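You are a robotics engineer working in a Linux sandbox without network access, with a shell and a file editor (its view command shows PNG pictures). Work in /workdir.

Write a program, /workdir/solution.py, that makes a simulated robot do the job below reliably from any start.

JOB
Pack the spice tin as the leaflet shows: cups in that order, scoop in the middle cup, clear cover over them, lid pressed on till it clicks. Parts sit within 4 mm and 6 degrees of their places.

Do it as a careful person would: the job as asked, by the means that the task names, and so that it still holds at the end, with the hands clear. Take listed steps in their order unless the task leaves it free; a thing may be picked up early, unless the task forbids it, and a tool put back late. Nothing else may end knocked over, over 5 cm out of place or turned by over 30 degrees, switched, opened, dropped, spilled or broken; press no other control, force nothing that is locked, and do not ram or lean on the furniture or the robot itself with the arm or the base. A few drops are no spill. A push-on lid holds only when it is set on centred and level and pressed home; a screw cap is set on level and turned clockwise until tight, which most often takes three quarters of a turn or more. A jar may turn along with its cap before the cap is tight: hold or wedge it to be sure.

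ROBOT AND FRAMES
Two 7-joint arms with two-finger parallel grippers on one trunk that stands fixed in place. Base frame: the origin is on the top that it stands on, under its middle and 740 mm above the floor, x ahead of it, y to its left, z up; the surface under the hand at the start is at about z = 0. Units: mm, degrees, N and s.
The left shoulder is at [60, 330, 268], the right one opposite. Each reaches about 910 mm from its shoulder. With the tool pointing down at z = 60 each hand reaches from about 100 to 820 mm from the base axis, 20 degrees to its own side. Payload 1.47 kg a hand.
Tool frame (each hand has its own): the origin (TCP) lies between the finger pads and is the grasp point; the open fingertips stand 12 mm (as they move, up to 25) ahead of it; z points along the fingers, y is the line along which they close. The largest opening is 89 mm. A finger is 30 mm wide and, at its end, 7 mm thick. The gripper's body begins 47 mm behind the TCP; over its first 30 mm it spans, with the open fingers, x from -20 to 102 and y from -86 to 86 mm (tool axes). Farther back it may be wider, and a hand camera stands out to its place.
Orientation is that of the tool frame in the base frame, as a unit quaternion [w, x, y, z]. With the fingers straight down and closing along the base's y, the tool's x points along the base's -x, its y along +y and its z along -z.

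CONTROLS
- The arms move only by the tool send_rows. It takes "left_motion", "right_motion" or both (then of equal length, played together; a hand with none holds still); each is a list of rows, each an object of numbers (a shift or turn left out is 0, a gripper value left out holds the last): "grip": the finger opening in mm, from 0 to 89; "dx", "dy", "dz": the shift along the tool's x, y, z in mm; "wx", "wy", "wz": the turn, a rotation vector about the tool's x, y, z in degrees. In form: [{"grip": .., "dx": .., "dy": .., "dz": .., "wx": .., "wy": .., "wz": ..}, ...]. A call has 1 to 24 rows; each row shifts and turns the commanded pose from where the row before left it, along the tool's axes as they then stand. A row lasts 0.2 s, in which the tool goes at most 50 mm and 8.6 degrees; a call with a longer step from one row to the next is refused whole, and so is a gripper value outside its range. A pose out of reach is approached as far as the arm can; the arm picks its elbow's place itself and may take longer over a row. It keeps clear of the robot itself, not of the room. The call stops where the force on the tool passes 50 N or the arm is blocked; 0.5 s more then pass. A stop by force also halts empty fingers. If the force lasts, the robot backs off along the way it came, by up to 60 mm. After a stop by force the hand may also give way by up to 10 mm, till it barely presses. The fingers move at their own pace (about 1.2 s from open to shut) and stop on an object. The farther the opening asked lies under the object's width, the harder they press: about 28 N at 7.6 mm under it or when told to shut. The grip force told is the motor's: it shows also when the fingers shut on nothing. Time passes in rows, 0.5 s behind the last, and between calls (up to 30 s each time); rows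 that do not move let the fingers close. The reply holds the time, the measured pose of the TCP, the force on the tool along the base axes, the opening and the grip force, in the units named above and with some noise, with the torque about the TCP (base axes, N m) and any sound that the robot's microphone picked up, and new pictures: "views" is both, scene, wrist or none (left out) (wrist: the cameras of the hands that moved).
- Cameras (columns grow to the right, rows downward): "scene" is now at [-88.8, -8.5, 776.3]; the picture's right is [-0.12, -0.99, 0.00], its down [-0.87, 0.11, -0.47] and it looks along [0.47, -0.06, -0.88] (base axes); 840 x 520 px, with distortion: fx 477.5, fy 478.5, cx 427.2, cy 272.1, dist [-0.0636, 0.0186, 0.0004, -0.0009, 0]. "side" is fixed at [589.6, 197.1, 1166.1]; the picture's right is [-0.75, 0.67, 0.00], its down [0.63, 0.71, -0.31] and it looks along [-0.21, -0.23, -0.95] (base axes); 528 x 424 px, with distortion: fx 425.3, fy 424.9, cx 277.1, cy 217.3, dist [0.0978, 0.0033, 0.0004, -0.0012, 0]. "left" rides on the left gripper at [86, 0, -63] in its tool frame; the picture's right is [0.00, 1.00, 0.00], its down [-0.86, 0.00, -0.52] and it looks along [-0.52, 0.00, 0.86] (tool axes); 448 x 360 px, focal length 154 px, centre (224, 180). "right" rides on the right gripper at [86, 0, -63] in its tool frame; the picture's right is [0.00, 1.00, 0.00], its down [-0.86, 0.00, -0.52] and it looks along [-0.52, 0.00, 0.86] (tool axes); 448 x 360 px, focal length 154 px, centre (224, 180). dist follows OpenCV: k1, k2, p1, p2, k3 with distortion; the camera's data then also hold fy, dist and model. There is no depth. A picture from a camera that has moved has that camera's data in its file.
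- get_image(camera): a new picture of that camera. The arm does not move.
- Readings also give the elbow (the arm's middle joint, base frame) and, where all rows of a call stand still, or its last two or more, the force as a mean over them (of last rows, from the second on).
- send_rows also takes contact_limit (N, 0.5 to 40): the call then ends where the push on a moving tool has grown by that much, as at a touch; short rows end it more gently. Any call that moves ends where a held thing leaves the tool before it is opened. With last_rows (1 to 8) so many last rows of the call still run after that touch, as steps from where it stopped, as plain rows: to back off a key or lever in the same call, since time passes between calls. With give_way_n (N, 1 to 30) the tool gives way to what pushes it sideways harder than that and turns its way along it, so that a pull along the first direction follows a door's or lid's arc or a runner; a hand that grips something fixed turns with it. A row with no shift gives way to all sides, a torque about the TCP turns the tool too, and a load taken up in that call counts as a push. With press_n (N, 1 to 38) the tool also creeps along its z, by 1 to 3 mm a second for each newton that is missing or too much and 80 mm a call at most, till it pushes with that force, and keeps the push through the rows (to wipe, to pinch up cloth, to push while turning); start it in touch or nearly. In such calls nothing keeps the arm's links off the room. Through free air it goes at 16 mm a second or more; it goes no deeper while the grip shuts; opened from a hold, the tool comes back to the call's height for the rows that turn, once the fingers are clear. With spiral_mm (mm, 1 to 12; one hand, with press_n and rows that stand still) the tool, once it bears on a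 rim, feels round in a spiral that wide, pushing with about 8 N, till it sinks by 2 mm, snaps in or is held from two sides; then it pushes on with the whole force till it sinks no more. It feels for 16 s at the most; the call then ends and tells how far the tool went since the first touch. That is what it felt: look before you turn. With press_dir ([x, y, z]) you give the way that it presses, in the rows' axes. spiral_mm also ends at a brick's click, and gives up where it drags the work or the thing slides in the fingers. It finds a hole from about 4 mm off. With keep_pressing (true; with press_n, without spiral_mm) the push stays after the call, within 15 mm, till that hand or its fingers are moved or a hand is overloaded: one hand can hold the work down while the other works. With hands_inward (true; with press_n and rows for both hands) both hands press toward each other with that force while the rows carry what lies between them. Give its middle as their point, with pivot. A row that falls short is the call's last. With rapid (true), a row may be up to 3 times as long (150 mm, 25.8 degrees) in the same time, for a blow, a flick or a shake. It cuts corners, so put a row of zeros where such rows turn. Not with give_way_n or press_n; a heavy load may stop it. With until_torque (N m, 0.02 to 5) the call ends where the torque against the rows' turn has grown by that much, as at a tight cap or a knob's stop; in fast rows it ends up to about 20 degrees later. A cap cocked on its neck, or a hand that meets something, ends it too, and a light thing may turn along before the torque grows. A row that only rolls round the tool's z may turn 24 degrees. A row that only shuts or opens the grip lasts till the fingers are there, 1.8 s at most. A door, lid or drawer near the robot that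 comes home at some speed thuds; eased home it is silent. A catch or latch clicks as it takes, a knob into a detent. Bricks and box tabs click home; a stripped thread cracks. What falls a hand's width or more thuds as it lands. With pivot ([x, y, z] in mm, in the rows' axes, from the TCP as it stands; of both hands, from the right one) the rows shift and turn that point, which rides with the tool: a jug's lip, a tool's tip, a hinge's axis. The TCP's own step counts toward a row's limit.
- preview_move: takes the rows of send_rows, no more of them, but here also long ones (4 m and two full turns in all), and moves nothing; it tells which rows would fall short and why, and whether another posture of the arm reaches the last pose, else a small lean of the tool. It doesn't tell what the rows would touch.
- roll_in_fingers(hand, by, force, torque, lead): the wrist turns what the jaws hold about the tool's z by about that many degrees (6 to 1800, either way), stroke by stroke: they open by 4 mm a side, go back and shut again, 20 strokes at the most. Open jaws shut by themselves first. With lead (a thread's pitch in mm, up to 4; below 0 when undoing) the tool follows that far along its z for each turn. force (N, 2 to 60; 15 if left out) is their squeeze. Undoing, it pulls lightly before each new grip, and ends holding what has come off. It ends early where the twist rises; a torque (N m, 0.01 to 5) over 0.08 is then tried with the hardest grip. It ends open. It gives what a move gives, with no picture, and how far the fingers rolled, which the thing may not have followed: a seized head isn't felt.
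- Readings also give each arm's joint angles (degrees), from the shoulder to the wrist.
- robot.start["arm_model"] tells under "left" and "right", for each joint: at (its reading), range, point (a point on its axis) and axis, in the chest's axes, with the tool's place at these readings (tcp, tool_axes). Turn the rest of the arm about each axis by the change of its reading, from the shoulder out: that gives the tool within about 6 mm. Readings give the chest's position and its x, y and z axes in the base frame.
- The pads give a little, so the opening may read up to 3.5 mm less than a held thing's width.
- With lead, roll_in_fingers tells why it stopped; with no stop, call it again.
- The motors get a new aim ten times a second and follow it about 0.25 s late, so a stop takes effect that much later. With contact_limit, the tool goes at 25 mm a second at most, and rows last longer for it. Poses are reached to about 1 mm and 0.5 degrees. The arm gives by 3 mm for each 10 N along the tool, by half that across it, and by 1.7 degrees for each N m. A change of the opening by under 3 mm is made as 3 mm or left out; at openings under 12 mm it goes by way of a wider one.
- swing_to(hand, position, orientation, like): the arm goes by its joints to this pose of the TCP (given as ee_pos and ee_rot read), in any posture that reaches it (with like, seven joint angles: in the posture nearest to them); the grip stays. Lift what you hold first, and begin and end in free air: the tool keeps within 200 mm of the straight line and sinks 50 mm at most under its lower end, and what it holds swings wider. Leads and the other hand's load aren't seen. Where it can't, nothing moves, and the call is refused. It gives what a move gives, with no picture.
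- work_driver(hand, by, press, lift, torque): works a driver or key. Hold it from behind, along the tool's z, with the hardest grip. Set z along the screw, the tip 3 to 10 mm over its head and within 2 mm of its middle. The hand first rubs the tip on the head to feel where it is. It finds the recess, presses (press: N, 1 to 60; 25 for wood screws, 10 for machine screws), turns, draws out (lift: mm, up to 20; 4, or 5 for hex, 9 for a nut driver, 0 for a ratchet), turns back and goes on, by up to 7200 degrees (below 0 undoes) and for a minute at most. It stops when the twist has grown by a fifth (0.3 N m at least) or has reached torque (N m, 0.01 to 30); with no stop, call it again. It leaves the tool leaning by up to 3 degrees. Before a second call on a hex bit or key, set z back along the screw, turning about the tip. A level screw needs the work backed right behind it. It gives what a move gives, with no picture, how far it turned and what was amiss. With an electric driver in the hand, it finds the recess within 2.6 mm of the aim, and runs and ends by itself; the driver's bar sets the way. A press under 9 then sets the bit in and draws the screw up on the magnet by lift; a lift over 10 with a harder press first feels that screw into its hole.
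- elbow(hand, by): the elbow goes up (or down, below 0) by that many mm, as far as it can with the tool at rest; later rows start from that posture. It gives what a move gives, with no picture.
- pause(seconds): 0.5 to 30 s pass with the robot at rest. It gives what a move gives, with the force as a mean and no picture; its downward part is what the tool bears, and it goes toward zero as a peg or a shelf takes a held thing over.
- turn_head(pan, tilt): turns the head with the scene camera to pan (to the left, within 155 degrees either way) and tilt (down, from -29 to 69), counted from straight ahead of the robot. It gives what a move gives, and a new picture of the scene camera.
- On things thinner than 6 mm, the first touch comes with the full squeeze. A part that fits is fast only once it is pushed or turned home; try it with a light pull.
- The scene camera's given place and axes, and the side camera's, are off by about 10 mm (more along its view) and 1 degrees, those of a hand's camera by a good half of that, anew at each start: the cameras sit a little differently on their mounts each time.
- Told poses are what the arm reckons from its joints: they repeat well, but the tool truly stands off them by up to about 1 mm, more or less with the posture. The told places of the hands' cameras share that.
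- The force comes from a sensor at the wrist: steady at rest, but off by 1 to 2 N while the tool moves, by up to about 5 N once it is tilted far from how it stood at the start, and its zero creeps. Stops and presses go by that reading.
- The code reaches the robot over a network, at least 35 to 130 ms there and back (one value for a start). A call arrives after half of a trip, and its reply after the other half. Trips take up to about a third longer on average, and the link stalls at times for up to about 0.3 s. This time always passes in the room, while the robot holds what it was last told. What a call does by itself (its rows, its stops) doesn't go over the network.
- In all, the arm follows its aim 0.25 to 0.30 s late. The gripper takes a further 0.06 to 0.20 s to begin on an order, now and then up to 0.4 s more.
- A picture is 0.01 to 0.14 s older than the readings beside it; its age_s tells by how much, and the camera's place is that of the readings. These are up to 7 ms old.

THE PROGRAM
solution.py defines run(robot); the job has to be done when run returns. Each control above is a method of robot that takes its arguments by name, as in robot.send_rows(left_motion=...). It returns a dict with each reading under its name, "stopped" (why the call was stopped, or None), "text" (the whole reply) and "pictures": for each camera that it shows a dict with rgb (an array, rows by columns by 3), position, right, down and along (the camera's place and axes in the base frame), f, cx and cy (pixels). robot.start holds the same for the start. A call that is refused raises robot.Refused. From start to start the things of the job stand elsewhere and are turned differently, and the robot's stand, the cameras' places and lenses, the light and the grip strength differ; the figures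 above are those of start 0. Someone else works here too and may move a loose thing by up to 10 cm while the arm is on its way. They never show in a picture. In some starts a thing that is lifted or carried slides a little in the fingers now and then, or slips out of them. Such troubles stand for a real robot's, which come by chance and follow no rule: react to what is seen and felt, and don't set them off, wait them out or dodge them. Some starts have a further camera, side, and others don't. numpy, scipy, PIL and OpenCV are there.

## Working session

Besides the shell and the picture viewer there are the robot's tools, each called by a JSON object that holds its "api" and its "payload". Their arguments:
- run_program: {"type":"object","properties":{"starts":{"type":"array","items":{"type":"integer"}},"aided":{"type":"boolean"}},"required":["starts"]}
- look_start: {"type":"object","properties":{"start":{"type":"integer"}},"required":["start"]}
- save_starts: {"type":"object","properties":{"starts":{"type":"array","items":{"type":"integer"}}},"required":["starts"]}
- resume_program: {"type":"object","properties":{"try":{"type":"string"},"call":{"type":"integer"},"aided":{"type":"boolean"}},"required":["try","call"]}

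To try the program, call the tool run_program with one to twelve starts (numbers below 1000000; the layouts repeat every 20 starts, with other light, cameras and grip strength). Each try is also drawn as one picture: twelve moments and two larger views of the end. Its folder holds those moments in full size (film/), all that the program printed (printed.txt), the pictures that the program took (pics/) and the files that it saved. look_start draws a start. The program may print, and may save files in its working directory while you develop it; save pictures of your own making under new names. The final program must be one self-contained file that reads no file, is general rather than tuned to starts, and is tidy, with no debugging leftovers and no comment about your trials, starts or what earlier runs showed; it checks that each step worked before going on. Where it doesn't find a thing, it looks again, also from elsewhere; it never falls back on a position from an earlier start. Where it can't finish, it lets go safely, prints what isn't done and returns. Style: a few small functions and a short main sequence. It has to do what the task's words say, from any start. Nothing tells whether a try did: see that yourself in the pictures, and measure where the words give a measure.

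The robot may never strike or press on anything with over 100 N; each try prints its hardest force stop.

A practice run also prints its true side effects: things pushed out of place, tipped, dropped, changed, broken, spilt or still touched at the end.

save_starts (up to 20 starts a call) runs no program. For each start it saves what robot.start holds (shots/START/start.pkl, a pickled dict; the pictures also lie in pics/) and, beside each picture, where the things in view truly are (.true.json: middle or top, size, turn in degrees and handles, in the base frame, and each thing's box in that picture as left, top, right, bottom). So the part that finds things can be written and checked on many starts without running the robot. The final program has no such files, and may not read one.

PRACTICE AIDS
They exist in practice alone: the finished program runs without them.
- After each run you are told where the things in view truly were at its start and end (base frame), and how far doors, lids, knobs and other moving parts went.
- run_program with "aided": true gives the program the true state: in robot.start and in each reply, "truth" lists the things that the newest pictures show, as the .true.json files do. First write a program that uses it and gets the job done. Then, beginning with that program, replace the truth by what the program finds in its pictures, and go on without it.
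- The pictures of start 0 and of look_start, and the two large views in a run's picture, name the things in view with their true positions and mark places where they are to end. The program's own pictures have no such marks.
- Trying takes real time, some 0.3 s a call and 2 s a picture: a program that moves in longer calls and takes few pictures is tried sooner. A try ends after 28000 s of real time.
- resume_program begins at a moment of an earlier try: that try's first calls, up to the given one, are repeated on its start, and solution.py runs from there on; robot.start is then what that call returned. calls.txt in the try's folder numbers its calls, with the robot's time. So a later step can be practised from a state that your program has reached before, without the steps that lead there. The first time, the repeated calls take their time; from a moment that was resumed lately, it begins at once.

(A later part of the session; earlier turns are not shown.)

View /workdir/view/l1.png

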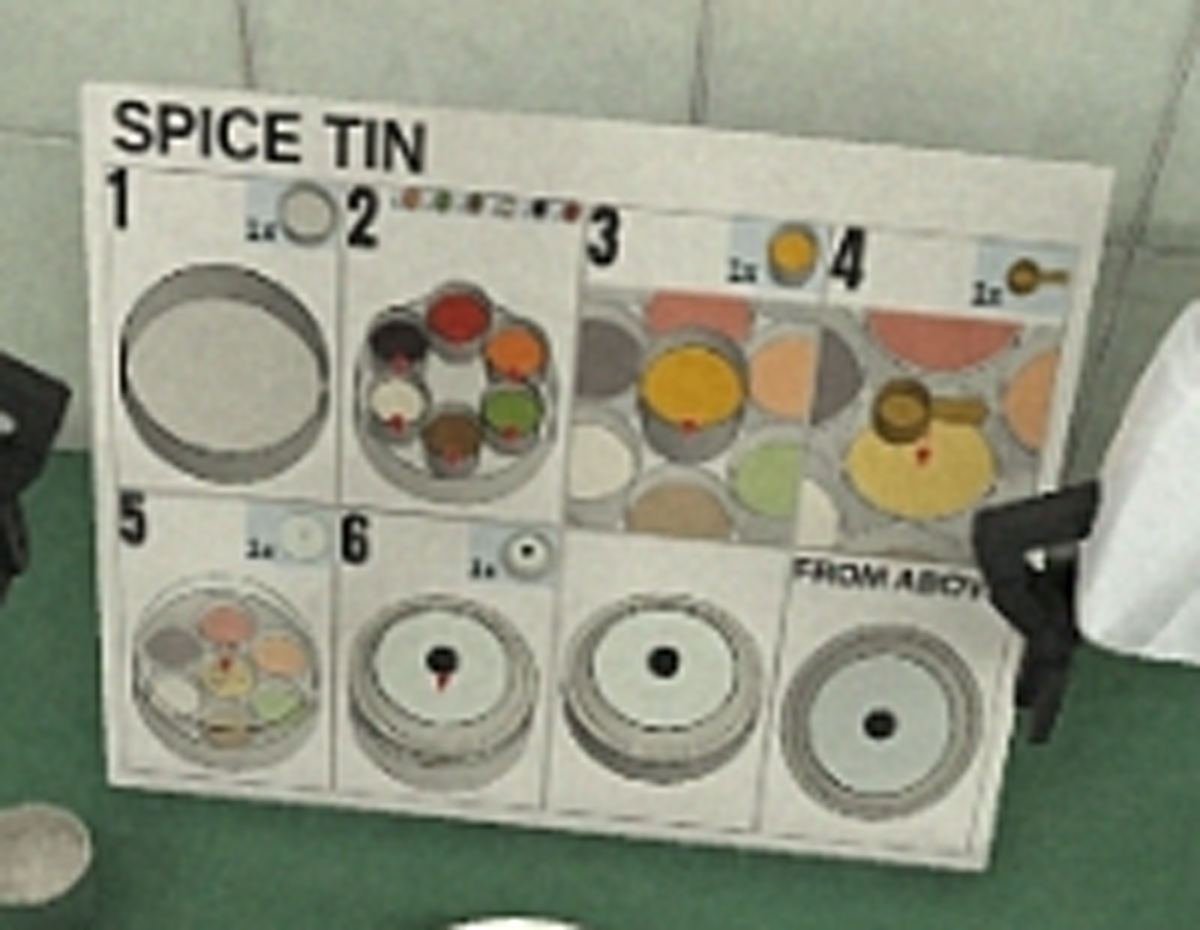

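View /workdir/view/m0.png

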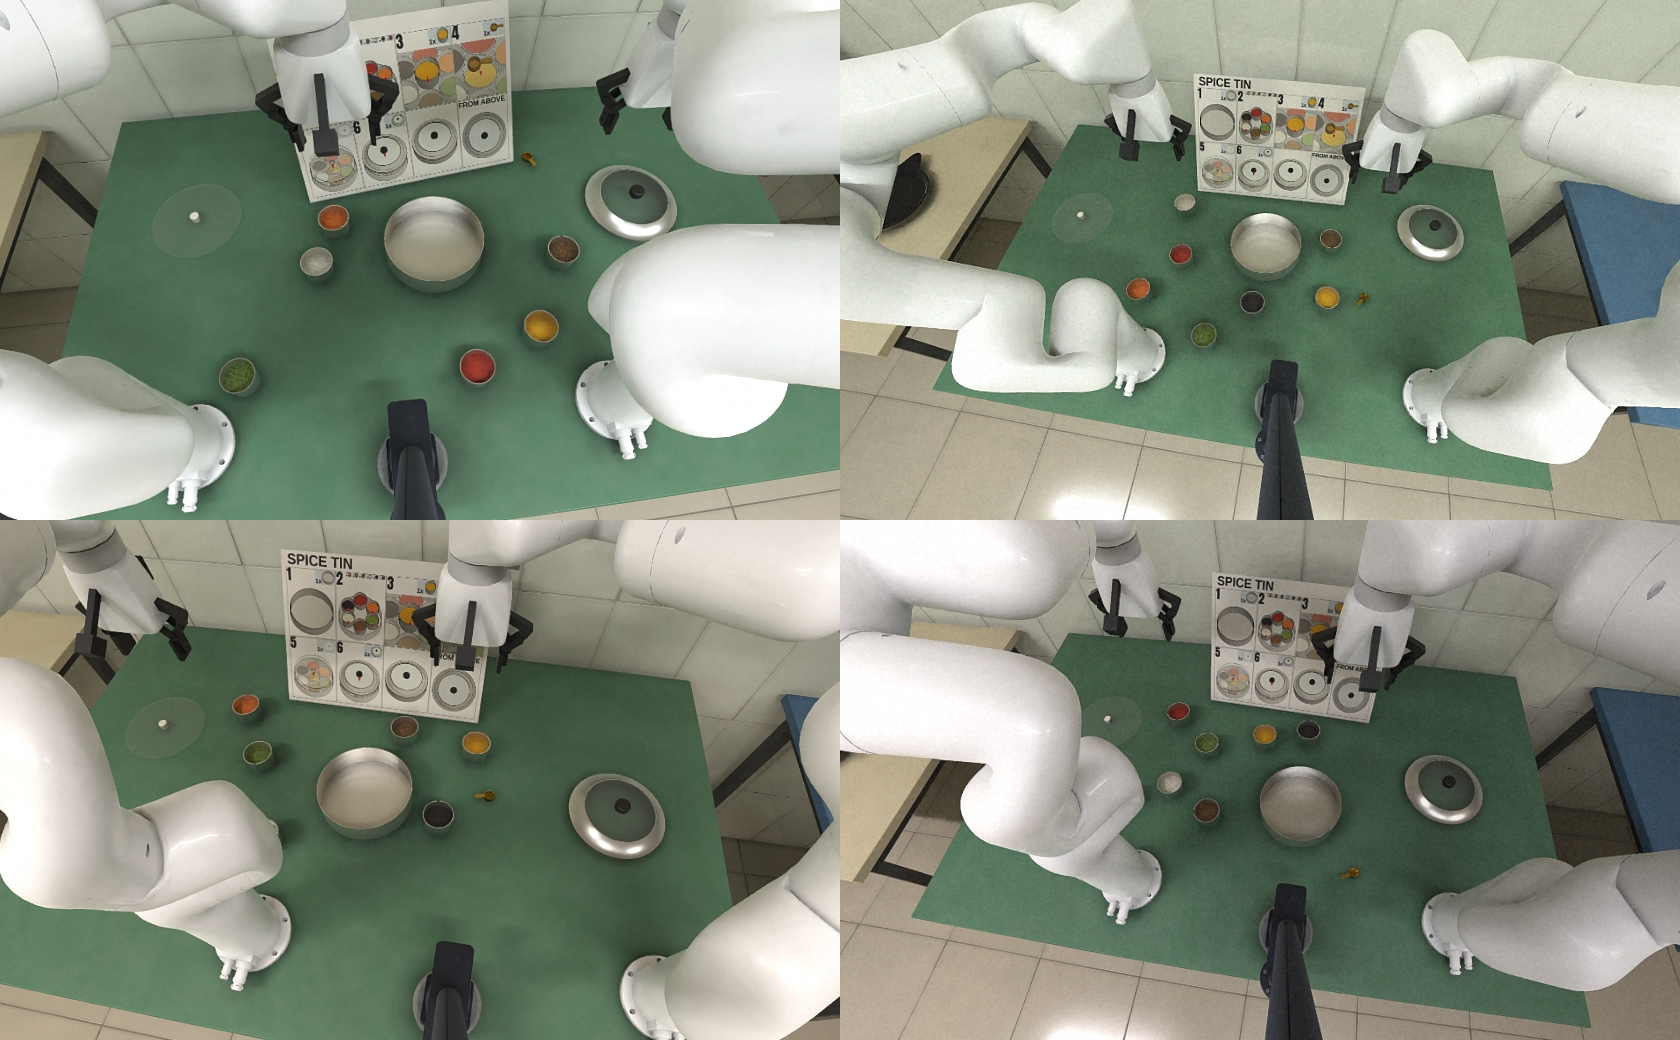

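View /workdir/view/m4.png

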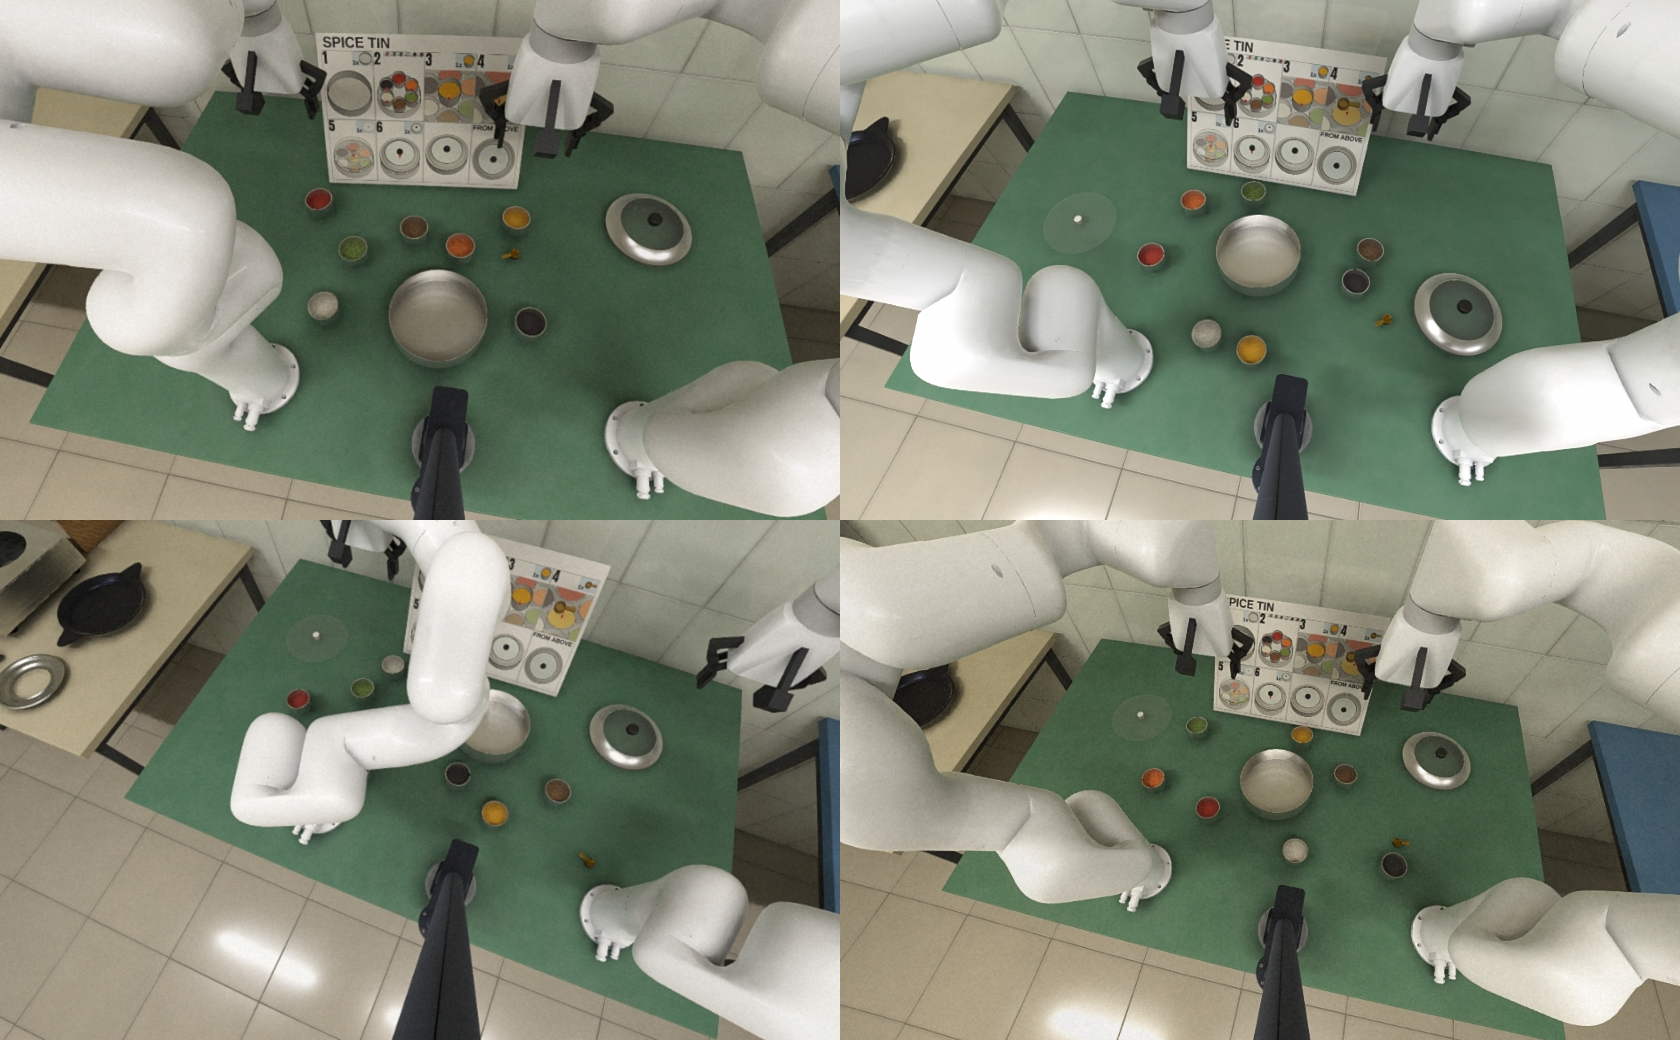

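```bash
cd /workdir; cat > dev/common.py <<'E'
import json,pickle,glob,numpy as np,cv2
def truth(s):
    T={}
    for f in glob.glob(f'/workdir/shots/{s}/pics/*.true.json'):
        for t in json.load(open(f))['things']: T[t['name']]=t
    return T
def start(s): return pickle.load(open(f'/workdir/shots/{s}/start.pkl','rb'))
E
cd dev; python3 -c "
from common import *
import matplotlib
" ; python3 -c "
from common import *
names=list(truth(0))
for s in range(20):
    T=truth(s)
    print(s,' '.join('%s(%d,%d)'%(n.split()[0][:4] if 'lid' not in n else 'lid',*T[n]['centre'][:2]) for n in names if n in T), 'tinyaw',T['round spice tin']['yaw'],'lfyaw',T['leaflet']['yaw'], set(T)-set(names), {tuple(t['size']) for t in T.values()}-{tuple(t['size']) for t in truth(0).values()})
"
```

```text
0 roun(366,-74) turm(183,-229) chil(129,-114) must(171,-409) urad(343,134) cumi(322,-301) fenn(154,257) red(432,103) bras(555,-297) clea(483,371) lid(432,-475) leaf(623,-41) tinyaw -102.0 lfyaw -81.0 set() set()
1 roun(374,82) turm(249,-82) chil(312,287) must(212,90) urad(470,318) cumi(412,-80) fenn(119,184) red(205,364) bras(269,-170) clea(407,606) lid(497,-353) leaf(645,98) tinyaw -78.0 lfyaw -89.0 set() set()
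2 roun(340,200) turm(477,6) chil(142,497) must(308,58) urad(223,359) cumi(495,153) fenn(388,428) red(504,497) bras(378,-23) clea(448,675) lid(376,-274) leaf(655,217) tinyaw -90.0 lfyaw -91.0 set() set()
3 roun(267,1) turm(437,104) chil(477,330) must(465,1) urad(276,298) cumi(221,200) fenn(394,238) red(228,397) bras(133,-117) clea(450,519) lid(366,-328) leaf(641,54) tinyaw 91.0 lfyaw -93.0 set() set()
4 roun(215,41) turm(451,-85) chil(432,328) must(228,-125) urad(199,252) cumi(395,117) fenn(327,227) red(366,20) bras(379,-82) clea(239,496) lid(493,-368) leaf(627,134) tinyaw -92.0 lfyaw -83.0 set() set()
5 roun(332,115) turm(123,83) chil(280,335) must(304,-94) urad(136,174) cumi(386,-117) fenn(487,159) red(435,288) bras(242,-162) clea(349,543) lid(292,-314) leaf(648,133) tinyaw -99.0 lfyaw -90.0 set() set()
6 roun(384,35) turm(172,-38) chil(277,492) must(230,66) urad(456,318) cumi(272,-153) fenn(362,360) red(162,279) bras(156,-255) clea(494,565) lid(492,-286) leaf(633,116) tinyaw 16.0 lfyaw -88.0 set() set()
7 roun(332,82) turm(484,45) chil(228,226) must(182,-212) urad(169,6) cumi(389,-81) fenn(454,325) red(275,381) bras(250,-235) clea(476,504) lid(507,-319) leaf(639,100) tinyaw -85.0 lfyaw -90.0 set() set()
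8 roun(211,93) turm(443,-119) chil(59,213) must(375,20) urad(487,299) cumi(382,126) fenn(312,283) red(150,456) bras(182,-152) clea(521,453) lid(420,-326) leaf(646,80) tinyaw 1.0 lfyaw -89.0 set() set()
9 roun(340,50) turm(426,199) chil(197,453) must(425,-161) urad(103,76) cumi(189,-30) fenn(287,-124) red(234,193) bras(414,-81) clea(461,408) lid(400,-348) leaf(639,52) tinyaw -90.0 lfyaw -89.0 set() set()
10 roun(324,-58) turm(133,-131) chil(147,-34) must(273,-307) urad(85,83) cumi(407,-260) fenn(237,180) red(23,213) bras(165,-316) clea(342,384) lid(407,-525) leaf(573,-63) tinyaw -82.0 lfyaw -93.0 set() set()
11 roun(289,55) turm(126,-86) chil(135,123) must(190,-209) urad(44,193) cumi(262,-364) fenn(443,200) red(264,328) bras(310,-83) clea(377,470) lid(508,-295) leaf(603,76) tinyaw -87.0 lfyaw -90.0 set() set()
12 roun(339,8) turm(177,69) chil(368,231) must(168,-43) urad(333,343) cumi(383,-157) fenn(216,181) red(247,265) bras(248,-274) clea(402,518) lid(396,-364) leaf(653,-38) tinyaw -86.0 lfyaw -89.0 set() set()
13 roun(387,59) turm(128,26) chil(283,305) must(425,-256) urad(119,241) cumi(113,-172) fenn(490,273) red(209,136) bras(189,-170) clea(380,501) lid(352,-471) leaf(646,-25) tinyaw 13.0 lfyaw -88.0 set() set()
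14 roun(353,-220) turm(411,-383) chil(468,-17) must(299,-406) urad(183,-80) cumi(141,-174) fenn(343,-42) red(345,139) bras(267,-565) clea(197,149) lid(483,-641) leaf(636,-121) tinyaw -88.0 lfyaw -85.0 set() set()
15 roun(243,149) turm(473,-67) chil(332,302) must(191,-20) urad(409,177) cumi(369,-61) fenn(448,65) red(165,397) bras(250,-190) clea(485,630) lid(422,-222) leaf(638,189) tinyaw 6.0 lfyaw -86.0 set() set()
16 roun(341,0) turm(83,-84) chil(273,200) must(369,-199) urad(159,171) cumi(200,-108) fenn(409,144) red(59,226) bras(299,-300) clea(323,485) lid(321,-454) leaf(585,61) tinyaw -90.0 lfyaw -86.0 set() set()
17 roun(340,0) turm(287,-173) chil(127,132) must(481,-151) urad(460,195) cumi(481,33) fenn(120,-19) red(200,285) bras(465,-74) clea(428,372) lid(333,-402) leaf(645,10) tinyaw -90.0 lfyaw -91.0 set() set()
18 roun(321,-21) turm(150,-103) chil(166,62) must(291,-218) urad(481,125) cumi(416,-197) fenn(364,181) red(216,204) bras(505,48) clea(334,452) lid(371,-439) leaf(639,-15) tinyaw -79.0 lfyaw -89.0 set() set()
19 roun(334,197) turm(129,38) chil(282,336) must(334,-65) urad(205,351) cumi(168,226) fenn(144,508) red(409,359) bras(205,-166) clea(443,609) lid(614,-117) leaf(620,242) tinyaw -2.0 lfyaw -95.0 set() set()Traceback (most recent call last):
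  File "<string>", line 3, in <module>
    import matplotlib
ModuleNotFoundError: No module named 'matplotlib'
```

```bash
cd /workdir/dev; python3 -c "
from common import *
tiles=[]
for s in range(20):
    st=start(s); im=st['pictures']['scene']['rgb'][:,:,::-1]
    t=[t for t in json.load(open(f'../shots/{s}/pics/000_scene.true.json'))['things'] if t['name']=='leaflet'][0]
    b=t.get('box',[0,0,100,100]); b=[max(0,v) for v in b]
    c=im[b[1]:b[3],b[0]:b[2]]
    c=cv2.resize(c,(400,300),interpolation=cv2.INTER_CUBIC); cv2.putText(c,str(s),(5,290),0,0.8,(0,0,255),2); tiles.append(c)
cv2.imwrite('../view/leaf.png',np.vstack([np.hstack(tiles[i:i+5]) for i in range(0,20,5)]))
for s in range(20):
    p=start(s)['pictures']['scene']; print(s,p['position'],p['f'],p['cx'],p['cy'],p['dist'],p['rgb'].shape, [ (q['f'],q['rgb'].shape) for k,q in start(s)['pictures'].items() if k!='scene'])
"
```

```text
0 [-88.8  -8.5 776.3] 477.5 427.2 272.1 [-0.0636  0.0186  0.0004 -0.0009  0.    ] (520, 840, 3) [(154.0, (360, 448, 3)), (154.0, (360, 448, 3)), (425.3, (424, 528, 3))]
1 [-89.6   9.3 775.6] 349.6 427.2 272.1 [-0.0636  0.0186  0.0004 -0.0009  0.    ] (520, 840, 3) [(154.0, (360, 448, 3)), (154.0, (360, 448, 3)), (519.0, (424, 528, 3))]
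2 [-85.5  12.  779.7] 456.6 427.2 272.1 [-0.0636  0.0186  0.0004 -0.0009  0.    ] (520, 840, 3) [(154.0, (360, 448, 3)), (154.0, (360, 448, 3)), (363.4, (424, 528, 3))]
3 [-89.7  10.6 775.7] 366.6 427.2 272.1 [-0.0636  0.0186  0.0004 -0.0009  0.    ] (520, 840, 3) [(154.0, (360, 448, 3)), (154.0, (360, 448, 3)), (579.2, (424, 528, 3))]
4 [-89.5  10.8 775.9] 436.3 427.2 272.1 [-0.0636  0.0186  0.0004 -0.0009  0.    ] (520, 840, 3) [(154.0, (360, 448, 3)), (154.0, (360, 448, 3)), (579.2, (424, 528, 3))]
5 [-90.8  13.9 775.2] 406.9 427.2 272.1 [-0.0636  0.0186  0.0004 -0.0009  0.    ] (520, 840, 3) [(154.0, (360, 448, 3)), (154.0, (360, 448, 3)), (579.2, (424, 528, 3))]
6 [-102.8   22.3  768.1] 364.1 427.2 272.1 [-0.0636  0.0186  0.0004 -0.0009  0.    ] (520, 840, 3) [(154.0, (360, 448, 3)), (154.0, (360, 448, 3)), (576.6, (424, 528, 3))]
7 [-89.3  15.9 776.9] 352.2 427.2 272.1 [-0.0636  0.0186  0.0004 -0.0009  0.    ] (520, 840, 3) [(154.0, (360, 448, 3)), (154.0, (360, 448, 3)), (446.8, (424, 528, 3))]
8 [-89.5  10.5 775.9] 470.4 427.2 272.1 [-0.0636  0.0186  0.0004 -0.0009  0.    ] (520, 840, 3) [(154.0, (360, 448, 3)), (154.0, (360, 448, 3)), (434.0, (424, 528, 3))]
9 [-90.7   2.4 774.2] 464.2 427.2 272.1 [-0.0636  0.0186  0.0004 -0.0009  0.    ] (520, 840, 3) [(154.0, (360, 448, 3)), (154.0, (360, 448, 3)), (404.9, (424, 528, 3))]
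10 [-88.4 -11.  776.9] 346.8 427.2 272.1 [-0.0636  0.0186  0.0004 -0.0009  0.    ] (520, 840, 3) [(154.0, (360, 448, 3)), (154.0, (360, 448, 3)), (579.2, (424, 528, 3))]
11 [-92.4  11.2 773.5] 424.8 427.2 272.1 [-0.0636  0.0186  0.0004 -0.0009  0.    ] (520, 840, 3) [(154.0, (360, 448, 3)), (154.0, (360, 448, 3)), (407.5, (424, 528, 3))]
12 [-89.6  10.2 775.7] 466.2 427.2 272.1 [-0.0636  0.0186  0.0004 -0.0009  0.    ] (520, 840, 3) [(154.0, (360, 448, 3)), (154.0, (360, 448, 3)), (505.7, (424, 528, 3))]
13 [-92.1   3.4 773. ] 353.6 427.2 272.1 [-0.0636  0.0186  0.0004 -0.0009  0.    ] (520, 840, 3) [(154.0, (360, 448, 3)), (154.0, (360, 448, 3)), (425.2, (424, 528, 3))]
14 [-93.8 -30.8 770.7] 387.7 427.2 272.1 [-0.0636  0.0186  0.0004 -0.0009  0.    ] (520, 840, 3) [(154.0, (360, 448, 3)), (154.0, (360, 448, 3)), (579.2, (424, 528, 3))]
15 [-87.3   5.  777.4] 391.7 427.2 272.1 [-0.0636  0.0186  0.0004 -0.0009  0.    ] (520, 840, 3) [(154.0, (360, 448, 3)), (154.0, (360, 448, 3)), (455.9, (424, 528, 3))]
16 [-94.7   1.5 771. ] 424.7 427.2 272.1 [-0.0636  0.0186  0.0004 -0.0009  0.    ] (520, 840, 3) [(154.0, (360, 448, 3)), (154.0, (360, 448, 3)), (479.5, (424, 528, 3))]
17 [-91.1  -4.7 773.9] 364.0 427.2 272.1 [-0.0636  0.0186  0.0004 -0.0009  0.    ] (520, 840, 3) [(154.0, (360, 448, 3)), (154.0, (360, 448, 3)), (497.0, (424, 528, 3))]
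18 [-90.1  -2.8 774.7] 447.4 427.2 272.1 [-0.0636  0.0186  0.0004 -0.0009  0.    ] (520, 840, 3) [(154.0, (360, 448, 3)), (154.0, (360, 448, 3)), (509.4, (424, 528, 3))]
19 [-93.2  27.3 776.7] 364.5 427.2 272.1 [-0.0636  0.0186  0.0004 -0.0009  0.    ] (520, 840, 3) [(154.0, (360, 448, 3)), (154.0, (360, 448, 3)), (411.9, (424, 528, 3))]
```

View /workdir/view/leaf.png

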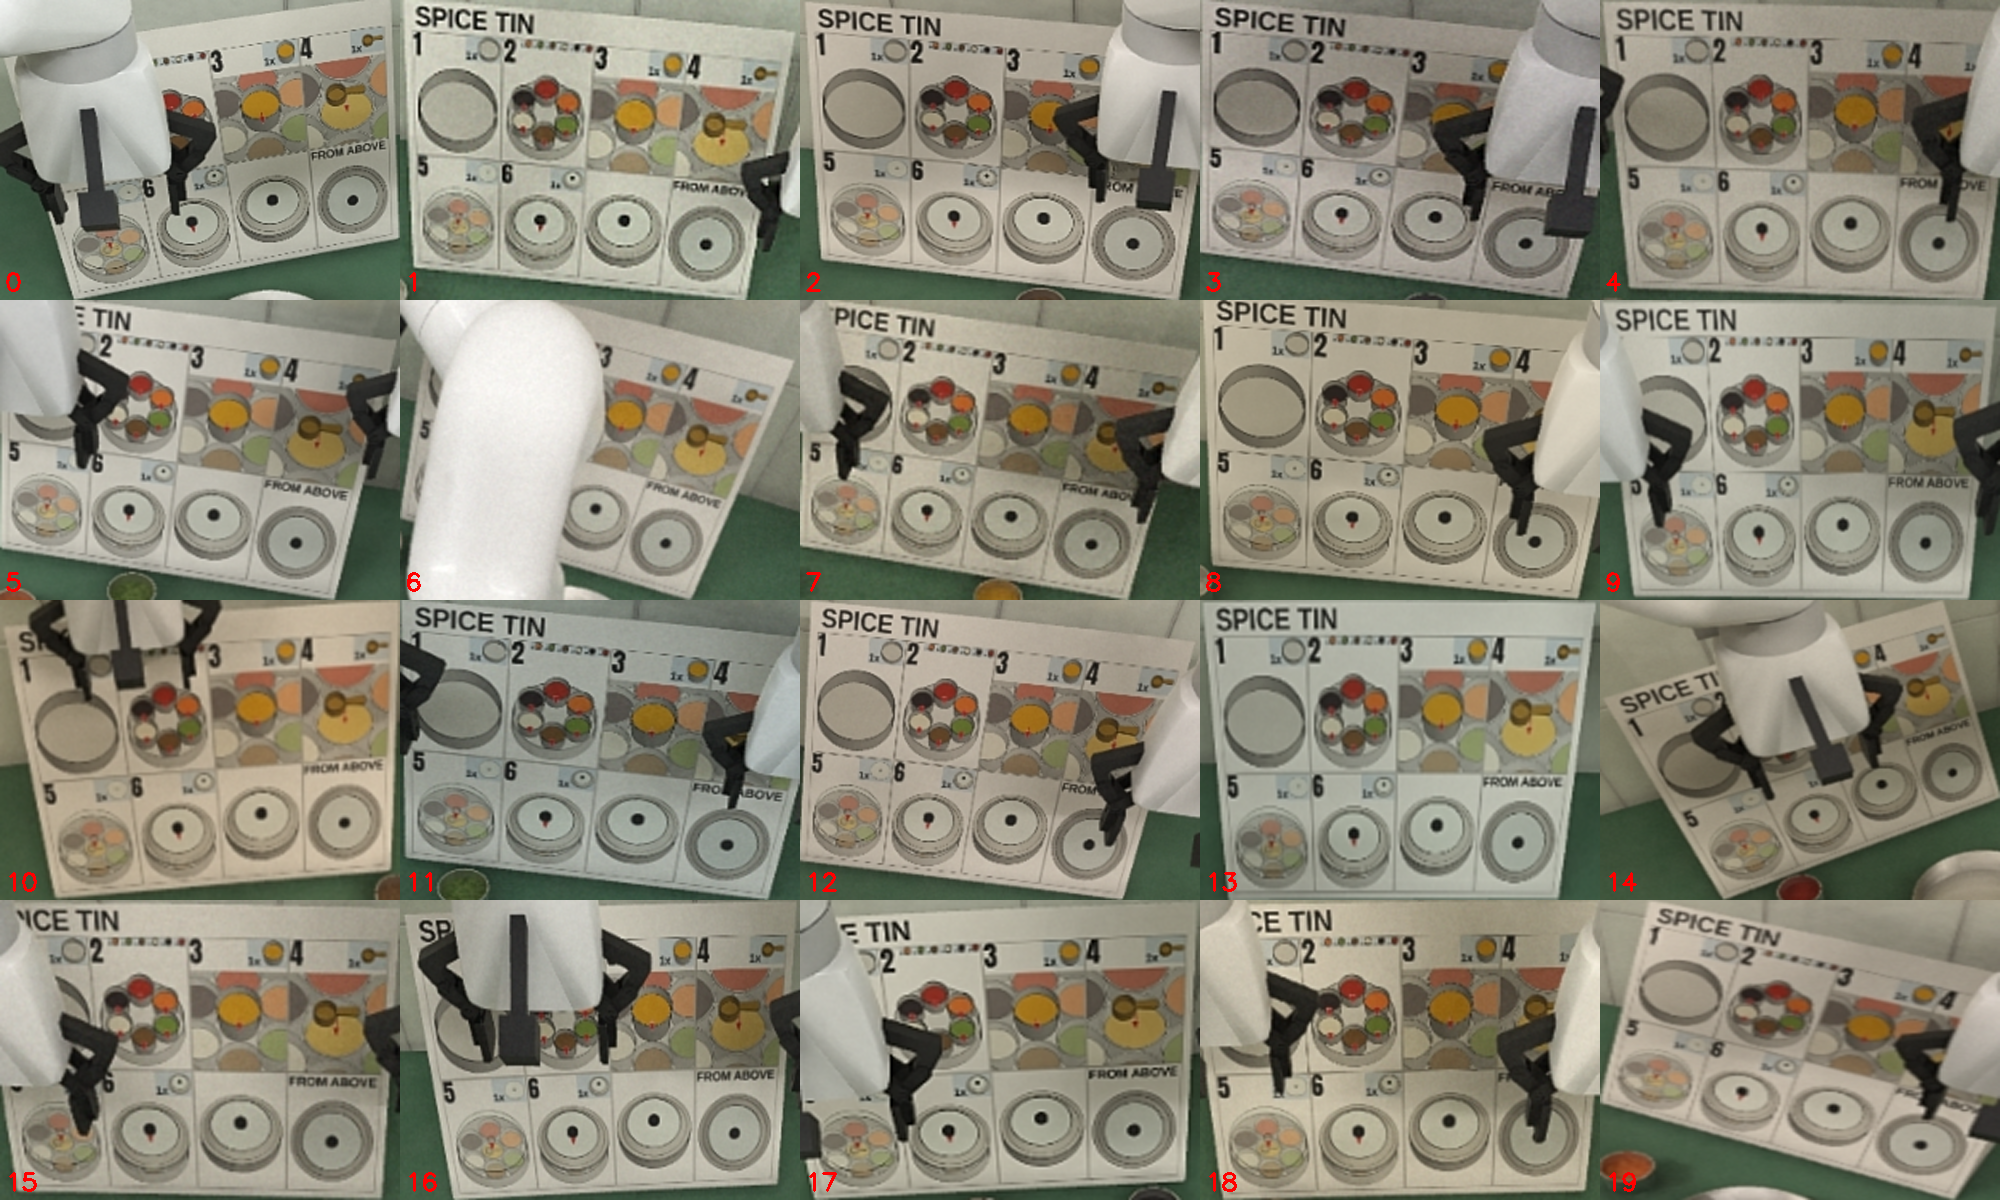

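```bash
cd /workdir
cat > dev/lib0.py <<'E'
import numpy as np, cv2, pickle
from scipy.spatial.transform import Rotation as Rot
def quat_R(q): return Rot.from_quat([q[1],q[2],q[3],q[0]]).as_matrix()
DOWN=np.diag([-1.,1.,-1.])
def Rz(a): return Rot.from_euler('z',a,degrees=True).as_matrix()
def Ry(a): return Rot.from_euler('y',a,degrees=True).as_matrix()
def Rx(a): return Rot.from_euler('x',a,degrees=True).as_matrix()
class Bot:
    def __init__(s,robot):
        s.r=robot; s.last=robot.start; s.T={}; s.n=0; s.upd(robot.start)
    def upd(s,rep):
        s.last=rep
        for t in rep.get('truth',[]) or []: s.T[t['name']]=t
        return rep
    def pose(s,h): return np.array(s.last[h+'_ee_pos'],float),quat_R(s.last[h+'_ee_rot'])
    def rows(s,h,p,R=None,step=45,grip=None):
        p0,R0=s.pose(h)
        if R is None: R=R0
        p=np.array(p,float)
        rv=Rot.from_matrix(R0.T@R).as_rotvec(degrees=True)
        n=int(max(1,np.ceil(np.linalg.norm(p-p0)/step),np.ceil(np.linalg.norm(rv)/8)))
        rows=[];Rc=R0
        for i in range(n):
            d=Rc.T@(p-p0)/n
            row=dict(dx=d[0],dy=d[1],dz=d[2],wx=rv[0]/n,wy=rv[1]/n,wz=rv[2]/n)
            if grip is not None: row['grip']=grip
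            rows.append({k:float(v) for k,v in row.items()}); Rc=Rc@Rot.from_rotvec(rv/n,degrees=True).as_matrix()
        return rows
    def move(s,h,p,R=None,step=45,grip=None,views=None,**kw):
        rows=s.rows(h,p,R,step,grip)
        for i in range(0,len(rows),24):
            k=dict(kw)
            if views and i+24>=len(rows): k['views']=views
            rep=s.upd(s.r.send_rows(**{h+'_motion':rows[i:i+24]},**k))
            if rep['stopped']: break
        s.say(h,'move %s'%np.round(p,1))
        return rep
    def grip(s,h,w,**kw):
        rep=s.upd(s.r.send_rows(**{h+'_motion':[{'grip':w}]},**kw)); s.say(h,'grip %s'%w); return rep
    def say(s,h,m):
        r=s.last; print(h,m,'t',r['t'],'->',r[h+'_ee_pos'],r[h+'_ee_rot'],'F',r[h+'_ft_force'],'w',r[h+'_width'],r[h+'_grip_force'],'STOP '+str(r['stopped']) if r['stopped'] else '')
    def c(s,n): return np.array([t for k,t in s.T.items() if n in k][0]['centre'],float)
    def pic(s,cam):
        rep=s.r.get_image(camera=cam)
        for t in rep.get('truth',[]) or []: s.T[t['name']]=t
        return rep['pictures'][cam]
E
cat dev/lib0.py > solution.py; cat >> solution.py <<'E'
def run(robot):
    b=Bot(robot)
    print(list(robot.start.keys()))
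    tin=b.c('round spice'); 
    h='right'
    b.move(h,[tin[0]+60,tin[1],150],DOWN)
    rep=b.move(h,[tin[0]+30,tin[1],80],DOWN@np.eye(3),views='wrist'); print(rep['text'])
    print(robot.get_image(camera='right').keys())
    # leaflet close-ups
    lf=b.c('leaflet'); 
    R=Ry(-39)@DOWN
    b.move(h,[400,lf[1],180],R)
    for y,z,x in ((50,175,552),(-50,175,552),(-150,175,552),(150,70,512)):
        b.move(h,[x-10,lf[1]+y,z+20],R,views='wrist')
    b.move(h,[400,lf[1],200],DOWN)
    c=b.c('turmeric'); b.move(h,[c[0],c[1],150],DOWN); b.move(h,[c[0]+15,c[1],45],DOWN,views='wrist')
    b.move(h,[c[0],c[1],100],DOWN)
    c=b.c('scoop'); b.move(h,[c[0],c[1],100],DOWN); b.move(h,[c[0]+10,c[1],25],DOWN,views='wrist')
    b.move(h,[c[0],c[1],120],DOWN)
    c=b.c('tin lid'); b.move(h,[c[0],c[1],120],DOWN);b.move(h,[c[0],c[1],70],DOWN,views='wrist')
    b.move(h,[c[0]-130,c[1],90],Ry(-45)@DOWN,views='wrist')
    h='left'
    c=b.c('cover'); b.move(h,[c[0],c[1],120],DOWN);b.move(h,[c[0],c[1],40],DOWN,views='wrist')
    b.move(h,[c[0]-50,c[1],50],Ry(-35)@DOWN,views='both')
E
```

```text
(no output)
```

{"api": "run_program", "payload": {"starts": [1], "aided": true}}

```text
start 1: the program ran to its end; ended at 32 s after 21 calls; force stops 0; side effects: none; picture: runs/003_start1/film.png
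truly, at the start (base frame, mm): round spice tin middle [374.0, 82.0, 24.0], turned -78.0 degrees; turmeric cup middle [249.0, -82.0, 20.0], turned -117.0 degrees; chilli powder cup middle [312.0, 287.0, 20.0], turned -72.0 degrees; mustard seed cup middle [212.0, 90.0, 20.0], turned 42.0 degrees; urad dal cup middle [470.0, 318.0, 20.0], turned 80.0 degrees; cumin seed cup middle [412.0, -80.0, 20.0], turned 163.0 degrees; fennel seed cup middle [119.0, 184.0, 20.0], turned 42.0 degrees; red lentil cup middle [205.0, 364.0, 20.0], turned -72.0 degrees; brass spice scoop middle [269.0, -170.0, 6.0], turned 148.0 degrees; clear inner cover middle [407.0, 606.0, 8.0], turned -21.0 degrees; spice tin lid middle [497.0, -353.0, 24.0], turned -130.0 degrees; leaflet middle [645.0, 98.0, 133.0], turned -89.0 degrees
truly, at the end (base frame, mm): round spice tin middle [374.0, 82.0, 24.0], turned -78.0 degrees; turmeric cup middle [249.0, -82.0, 20.0], turned -117.0 degrees; chilli powder cup middle [312.0, 287.0, 20.0], turned -72.0 degrees; mustard seed cup middle [212.0, 90.0, 20.0], turned 42.0 degrees; urad dal cup middle [470.0, 318.0, 20.0], turned 80.0 degrees; cumin seed cup middle [412.0, -80.0, 20.0], turned 163.0 degrees; fennel seed cup middle [119.0, 184.0, 20.0], turned 42.0 degrees; red lentil cup middle [205.0, 364.0, 20.0], turned -72.0 degrees; brass spice scoop middle [269.0, -170.0, 6.0], turned 148.0 degrees; clear inner cover middle [407.0, 606.0, 8.0], turned -21.0 degrees; spice tin lid middle [497.0, -353.0, 24.0], turned -130.0 degrees
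p_force: 0.0
right_joint angles: [62.1, 23.8, -12.8, 112.1, 7.2, 44.7, -134.9]
right_elbow: [147.9, -190.1, 515.0]
right joints allow a turn about the tool's z of: [340.0, -50.0]
chest position: [0.0, 0.1, 267.9]
chest axes: [[1.0, 0.0, 0.0], [0.0, 1.0, 0.0], [0.0, 0.0, 1.0]]
head pan, tilt: [7.5, 62.3]
dict_keys(['stopped', 'text', 'taken', 'truth', 'pictures'])
right move [400.  98. 180.] t 4.7 -> [400.8, 98.1, 180.1] [0.333, 0.001, 0.943, 0.0] F [0.1, -0.1, 0.0] w 88.8 0.0 
right move [542. 148. 195.] t 6.2 -> [541.8, 147.8, 194.7] [0.331, 0.001, 0.944, -0.002] F [-0.2, 0.3, 0.1] w 88.8 0.0 
right move [542.  48. 195.] t 7.4 -> [542.1, 47.8, 194.6] [0.336, 0.0, 0.942, 0.001] F [0.1, 0.1, 0.2] w 88.8 0.0 
right move [542. -52. 195.] t 8.6 -> [541.9, -52.0, 195.2] [0.336, 0.0, 0.942, 0.001] F [0.2, 0.0, 0.3] w 88.8 0.0 
right move [502. 248.  90.] t 11.1 -> [502.2, 247.8, 89.7] [0.334, 0.002, 0.943, -0.001] F [0.1, 0.2, 0.0] w 88.8 0.0 
right move [400.  98. 200.] t 11.9 -> [501.8, 247.7, 89.7] [0.335, 0.001, 0.942, 0.0] F [0.1, 0.1, -0.2] w 88.8 0.1 
right move [249. -82. 150.] t 14.6 -> [249.5, -82.0, 152.2] [-0.002, 0.001, 1.0, 0.0] F [0.2, 0.4, 0.2] w 88.8 0.0 
right move [264. -82.  45.] t 15.8 -> [263.9, -82.8, 45.0] [-0.003, -0.003, 1.0, -0.002] F [-0.3, -0.4, 0.3] w 88.8 0.0 
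right move [249. -82. 100.] t 16.8 -> [249.1, -82.4, 99.6] [0.003, 0.001, 1.0, 0.0] F [0.0, 0.3, 0.0] w 88.8 0.1 
right move [ 269. -170.  100.] t 18.0 -> [268.3, -169.6, 99.7] [-0.003, 0.001, 1.0, 0.0] F [0.3, 0.1, -0.3] w 88.8 0.2 
right move [ 279. -170.   25.] t 19.0 -> [279.4, -170.1, 25.6] [0.0, 0.0, 1.0, -0.001] F [0.1, 0.0, -0.1] w 88.8 0.0 
right move [ 269. -170.  120.] t 20.3 -> [268.6, -170.4, 120.2] [0.004, 0.0, 1.0, 0.003] F [-0.2, -0.1, -0.1] w 88.8 0.1 
right move [ 497. -353.  120.] t 22.6 -> [497.7, -352.9, 119.6] [-0.003, -0.002, 1.0, 0.0] F [-0.1, -0.2, 0.0] w 88.8 0.0 
right move [ 497. -353.   70.] t 23.6 -> [497.2, -352.2, 69.5] [-0.001, 0.003, 1.0, 0.001] F [-0.4, -0.1, 0.2] w 88.8 0.1 
right move [ 367. -353.   90.] t 26.0 -> [366.2, -353.2, 90.2] [0.385, -0.004, 0.923, -0.001] F [-0.2, 0.4, 0.3] w 88.8 0.0 
left move [407. 606. 120.] t 29.0 -> [407.2, 606.1, 121.5] [0.001, -0.001, 1.0, 0.0] F [0.1, 0.2, 0.1] w 88.8 0.1 
left move [407. 606.  40.] t 30.9 -> [407.3, 606.4, 39.4] [0.001, -0.002, 1.0, 0.0] F [0.1, -0.1, -0.1] w 88.8 0.1 
left move [357. 606.  50.] t 32.3 -> [375.9, 606.5, 46.1] [0.184, 0.001, 0.983, 0.001] F [0.3, -0.2, 0.3] w 88.8 0.1
```

```bash
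cd /workdir/runs/003_start1; ls . pics film; head -40 printed.txt; cat calls.txt | cut -c1-250; python3 -c "
import cv2,glob,numpy as np
fs=sorted(glob.glob('pics/*right.png'))+sorted(glob.glob('pics/*left.png')); print(fs)
"
```

```text
.:
calls.txt
film
film.png
pics
printed.txt
solution.py

film:
00_0s.png
01_6s.png
02_6s.png
03_12s.png
04_18s.png
05_18s.png
06_24s.png
07_24s.png
08_29s.png
09_32s.png
10_32s.png
11_32s.png

pics:
000_left.json
000_left.png
000_right.json
000_right.png
000_scene.json
000_scene.png
000_side.json
000_side.png
002_right.json
002_right.png
003_right.json
003_right.png
005_right.json
005_right.png
007_right.json
007_right.png
008_right.json
008_right.png
009_right.json
009_right.png
013_right.json
013_right.png
017_right.json
017_right.png
020_right.json
020_right.png
022_right.json
022_right.png
025_left.json
025_left.png
026_left.json
026_left.png
026_scene.json
026_scene.png
['stopped', 'text', 't', 'left_ee_pos', 'left_ee_rot', 'left_ft_force', 'left_torque', 'left_width', 'left_grip_force', 'left_joint angles', 'left_elbow', 'right_ee_pos', 'right_ee_rot', 'right_ft_force', 'right_torque', 'right_width', 'right_grip_force', 'right_joint angles', 'right_elbow', 'chest position', 'chest axes', 'head pan, tilt', 'truth', 'pictures', 'arm_model']
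right move [434.  82. 150.] t 1.9 -> [434.5, 82.4, 149.4] [0.0, -0.001, 1.0, -0.001] F [0.5, -0.3, -0.1] w 88.8 0.0 
right move [404.  82.  80.] t 2.9 -> [403.1, 81.6, 80.0] [0.001, -0.001, 1.0, 0.001] F [0.3, 0.3, 0.4] w 88.8 0.0 
t: 2.9
left_ee_pos: [427.5, 320.0, 266.8]
left_ee_rot: [0.001, -0.001, 1.0, 0.0]
left_ft_force: [0.0, -0.1, 0.1]
left_torque: [0.01, 0.0, 0.0]
left_width: 88.8
left_grip_force: 0.0
left_joint angles: [70.6, -41.6, -53.7, 129.4, -32.9, 80.1, -148.5]
left_elbow: [43.0, 505.0, 508.0]
right_ee_pos: [403.1, 81.6, 80.0]
right_ee_rot: [0.001, -0.001, 1.0, 0.001]
right_ft_force: [0.3, 0.3, 0.4]
right_torque: [-0.04, 0.04, -0.01]
right_width: 88.8
right_grip_force: 0.0
right_joint angles: [62.1, 23.8, -12.8, 112.1, 7.2, 44.7, -134.9]
right_elbow: [147.9, -190.1, 515.0]
right joints allow a turn about the tool's z of: [340.0, -50.0]
chest position: [0.0, 0.1, 267.9]
chest axes: [[1.0, 0.0, 0.0], [0.0, 1.0, 0.0], [0.0, 0.0, 1.0]]
head pan, tilt: [7.5, 62.3]
dict_keys(['stopped', 'text', 'taken', 'truth', 'pictures'])
right move [400.  98. 180.] t 4.7 -> [400.8, 98.1, 180.1] [0.333, 0.001, 0.943, 0.0] F [0.1, -0.1, 0.0] w 88.8 0.0 
right move [542. 148. 195.] t 6.2 -> [541.8, 147.8, 194.7] [0.331, 0.001, 0.944, -0.002] F [-0.2, 0.3, 0.1] w 88.8 0.0 
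right move [542.  48. 195.] t 7.4 -> [542.1, 47.8, 194.6] [0.336, 0.0, 0.942, 0.001] F [0.1, 0.1, 0.2] w 88.8 0.0 
right move [542. -52. 195.] t 8.6 -> [541.9, -52.0, 195.2] [0.336, 0.0, 0.942, 0.001] F [0.2, 0.0, 0.3] w 88.8 0.0 
right move [502. 248.  90.] t 11.1 -> [502.2, 247.8, 89.7] [0.334, 0.002, 0.943, -0.001] F [0.1, 0.2, 0.0] w 88.8 0.0 
right move [400.  98. 200.] t 11.9 -> [501.8, 247.7, 89.7] [0.335, 0.001, 0.942, 0.0] F [0.1, 0.1, -0.2] w 88.8 0.1 
right move [249. -82. 150.] t 14.6 -> [249.5, -82.0, 152.2] [-0.002, 0.001, 1.0, 0.0] F [0.2, 0.4, 0.2] w 88.8 0.0 
right move [264. -82.  45.] t 15.8 -> [263.9, -82.8, 45.0] [-0.003, -0.003, 1.0, -0.002] F [-0.3, -0.4, 0.3] w 88.8 0.0 
right move [249. -82. 100.] t 16.8 -> [249.1, -82.4, 99.6] [0.003, 0.001, 1.0, 0.0] F [0.0, 0.3, 0.0] w 88.8 0.1 
right move [ 269. -170.  100.] t 18.0 -> [268.3, -169.6, 99.7] [-0.003, 0.001, 1.0, 0.0] F [0.3, 0.1, -0.3] w 88.8 0.2 
right move [ 279. -170.   25.] t 19.0 -> [279.4, -170.1, 25.6] [0.0, 0.0, 1.0, -0.001] F [0.1, 0.0, -0.1] w 88.8 0.0 
right move [ 269. -170.  120.] t 20.3 -> [268.6, -170.4, 120.2] [0.004, 0.0, 1.0, 0.003] F [-0.2, -0.1, -0.1] w 88.8 0.1 
right move [ 497. -353.  120.] t 22.6 -> [497.7, -352.9, 119.6] [-0.003, -0.002, 1.0, 0.0] F [-0.1, -0.2, 0.0] w 88.8 0.0 
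right move [ 497. -353.   70.] t 23.6 -> [497.2, -352.2, 69.5] [-0.001, 0.003, 1.0, 0.001] F [-0.4, -0.1, 0.2] w 88.8 0.1 
right move [ 367. -353.   90.] t 26.0 -> [366.2, -353.2, 90.2] [0.385, -0.004, 0.923, -0.001] F [-0.2, 0.4, 0.3] w 88.8 0.0 
1 1.9 s send_rows
2 2.9 s send_rows
3 2.9 s get_image
4 4.7 s send_rows
5 6.2 s send_rows
6 7.4 s send_rows
7 8.6 s send_rows
8 11.1 s send_rows
9 11.9 s send_rows
10 14.6 s send_rows
11 15.8 s send_rows
12 16.8 s send_rows
13 18.0 s send_rows
14 19.0 s send_rows
15 20.3 s send_rows
16 22.6 s send_rows
17 23.6 s send_rows
18 26.0 s send_rows
19 29.0 s send_rows
20 30.9 s send_rows
21 32.3 s send_rows
['pics/000_right.png', 'pics/002_right.png', 'pics/003_right.png', 'pics/005_right.png', 'pics/007_right.png', 'pics/008_right.png', 'pics/009_right.png', 'pics/013_right.png', 'pics/017_right.png', 'pics/020_right.png', 'pics/022_right.png', 'pics/000_left.png', 'pics/025_left.png', 'pics/026_left.png']
```

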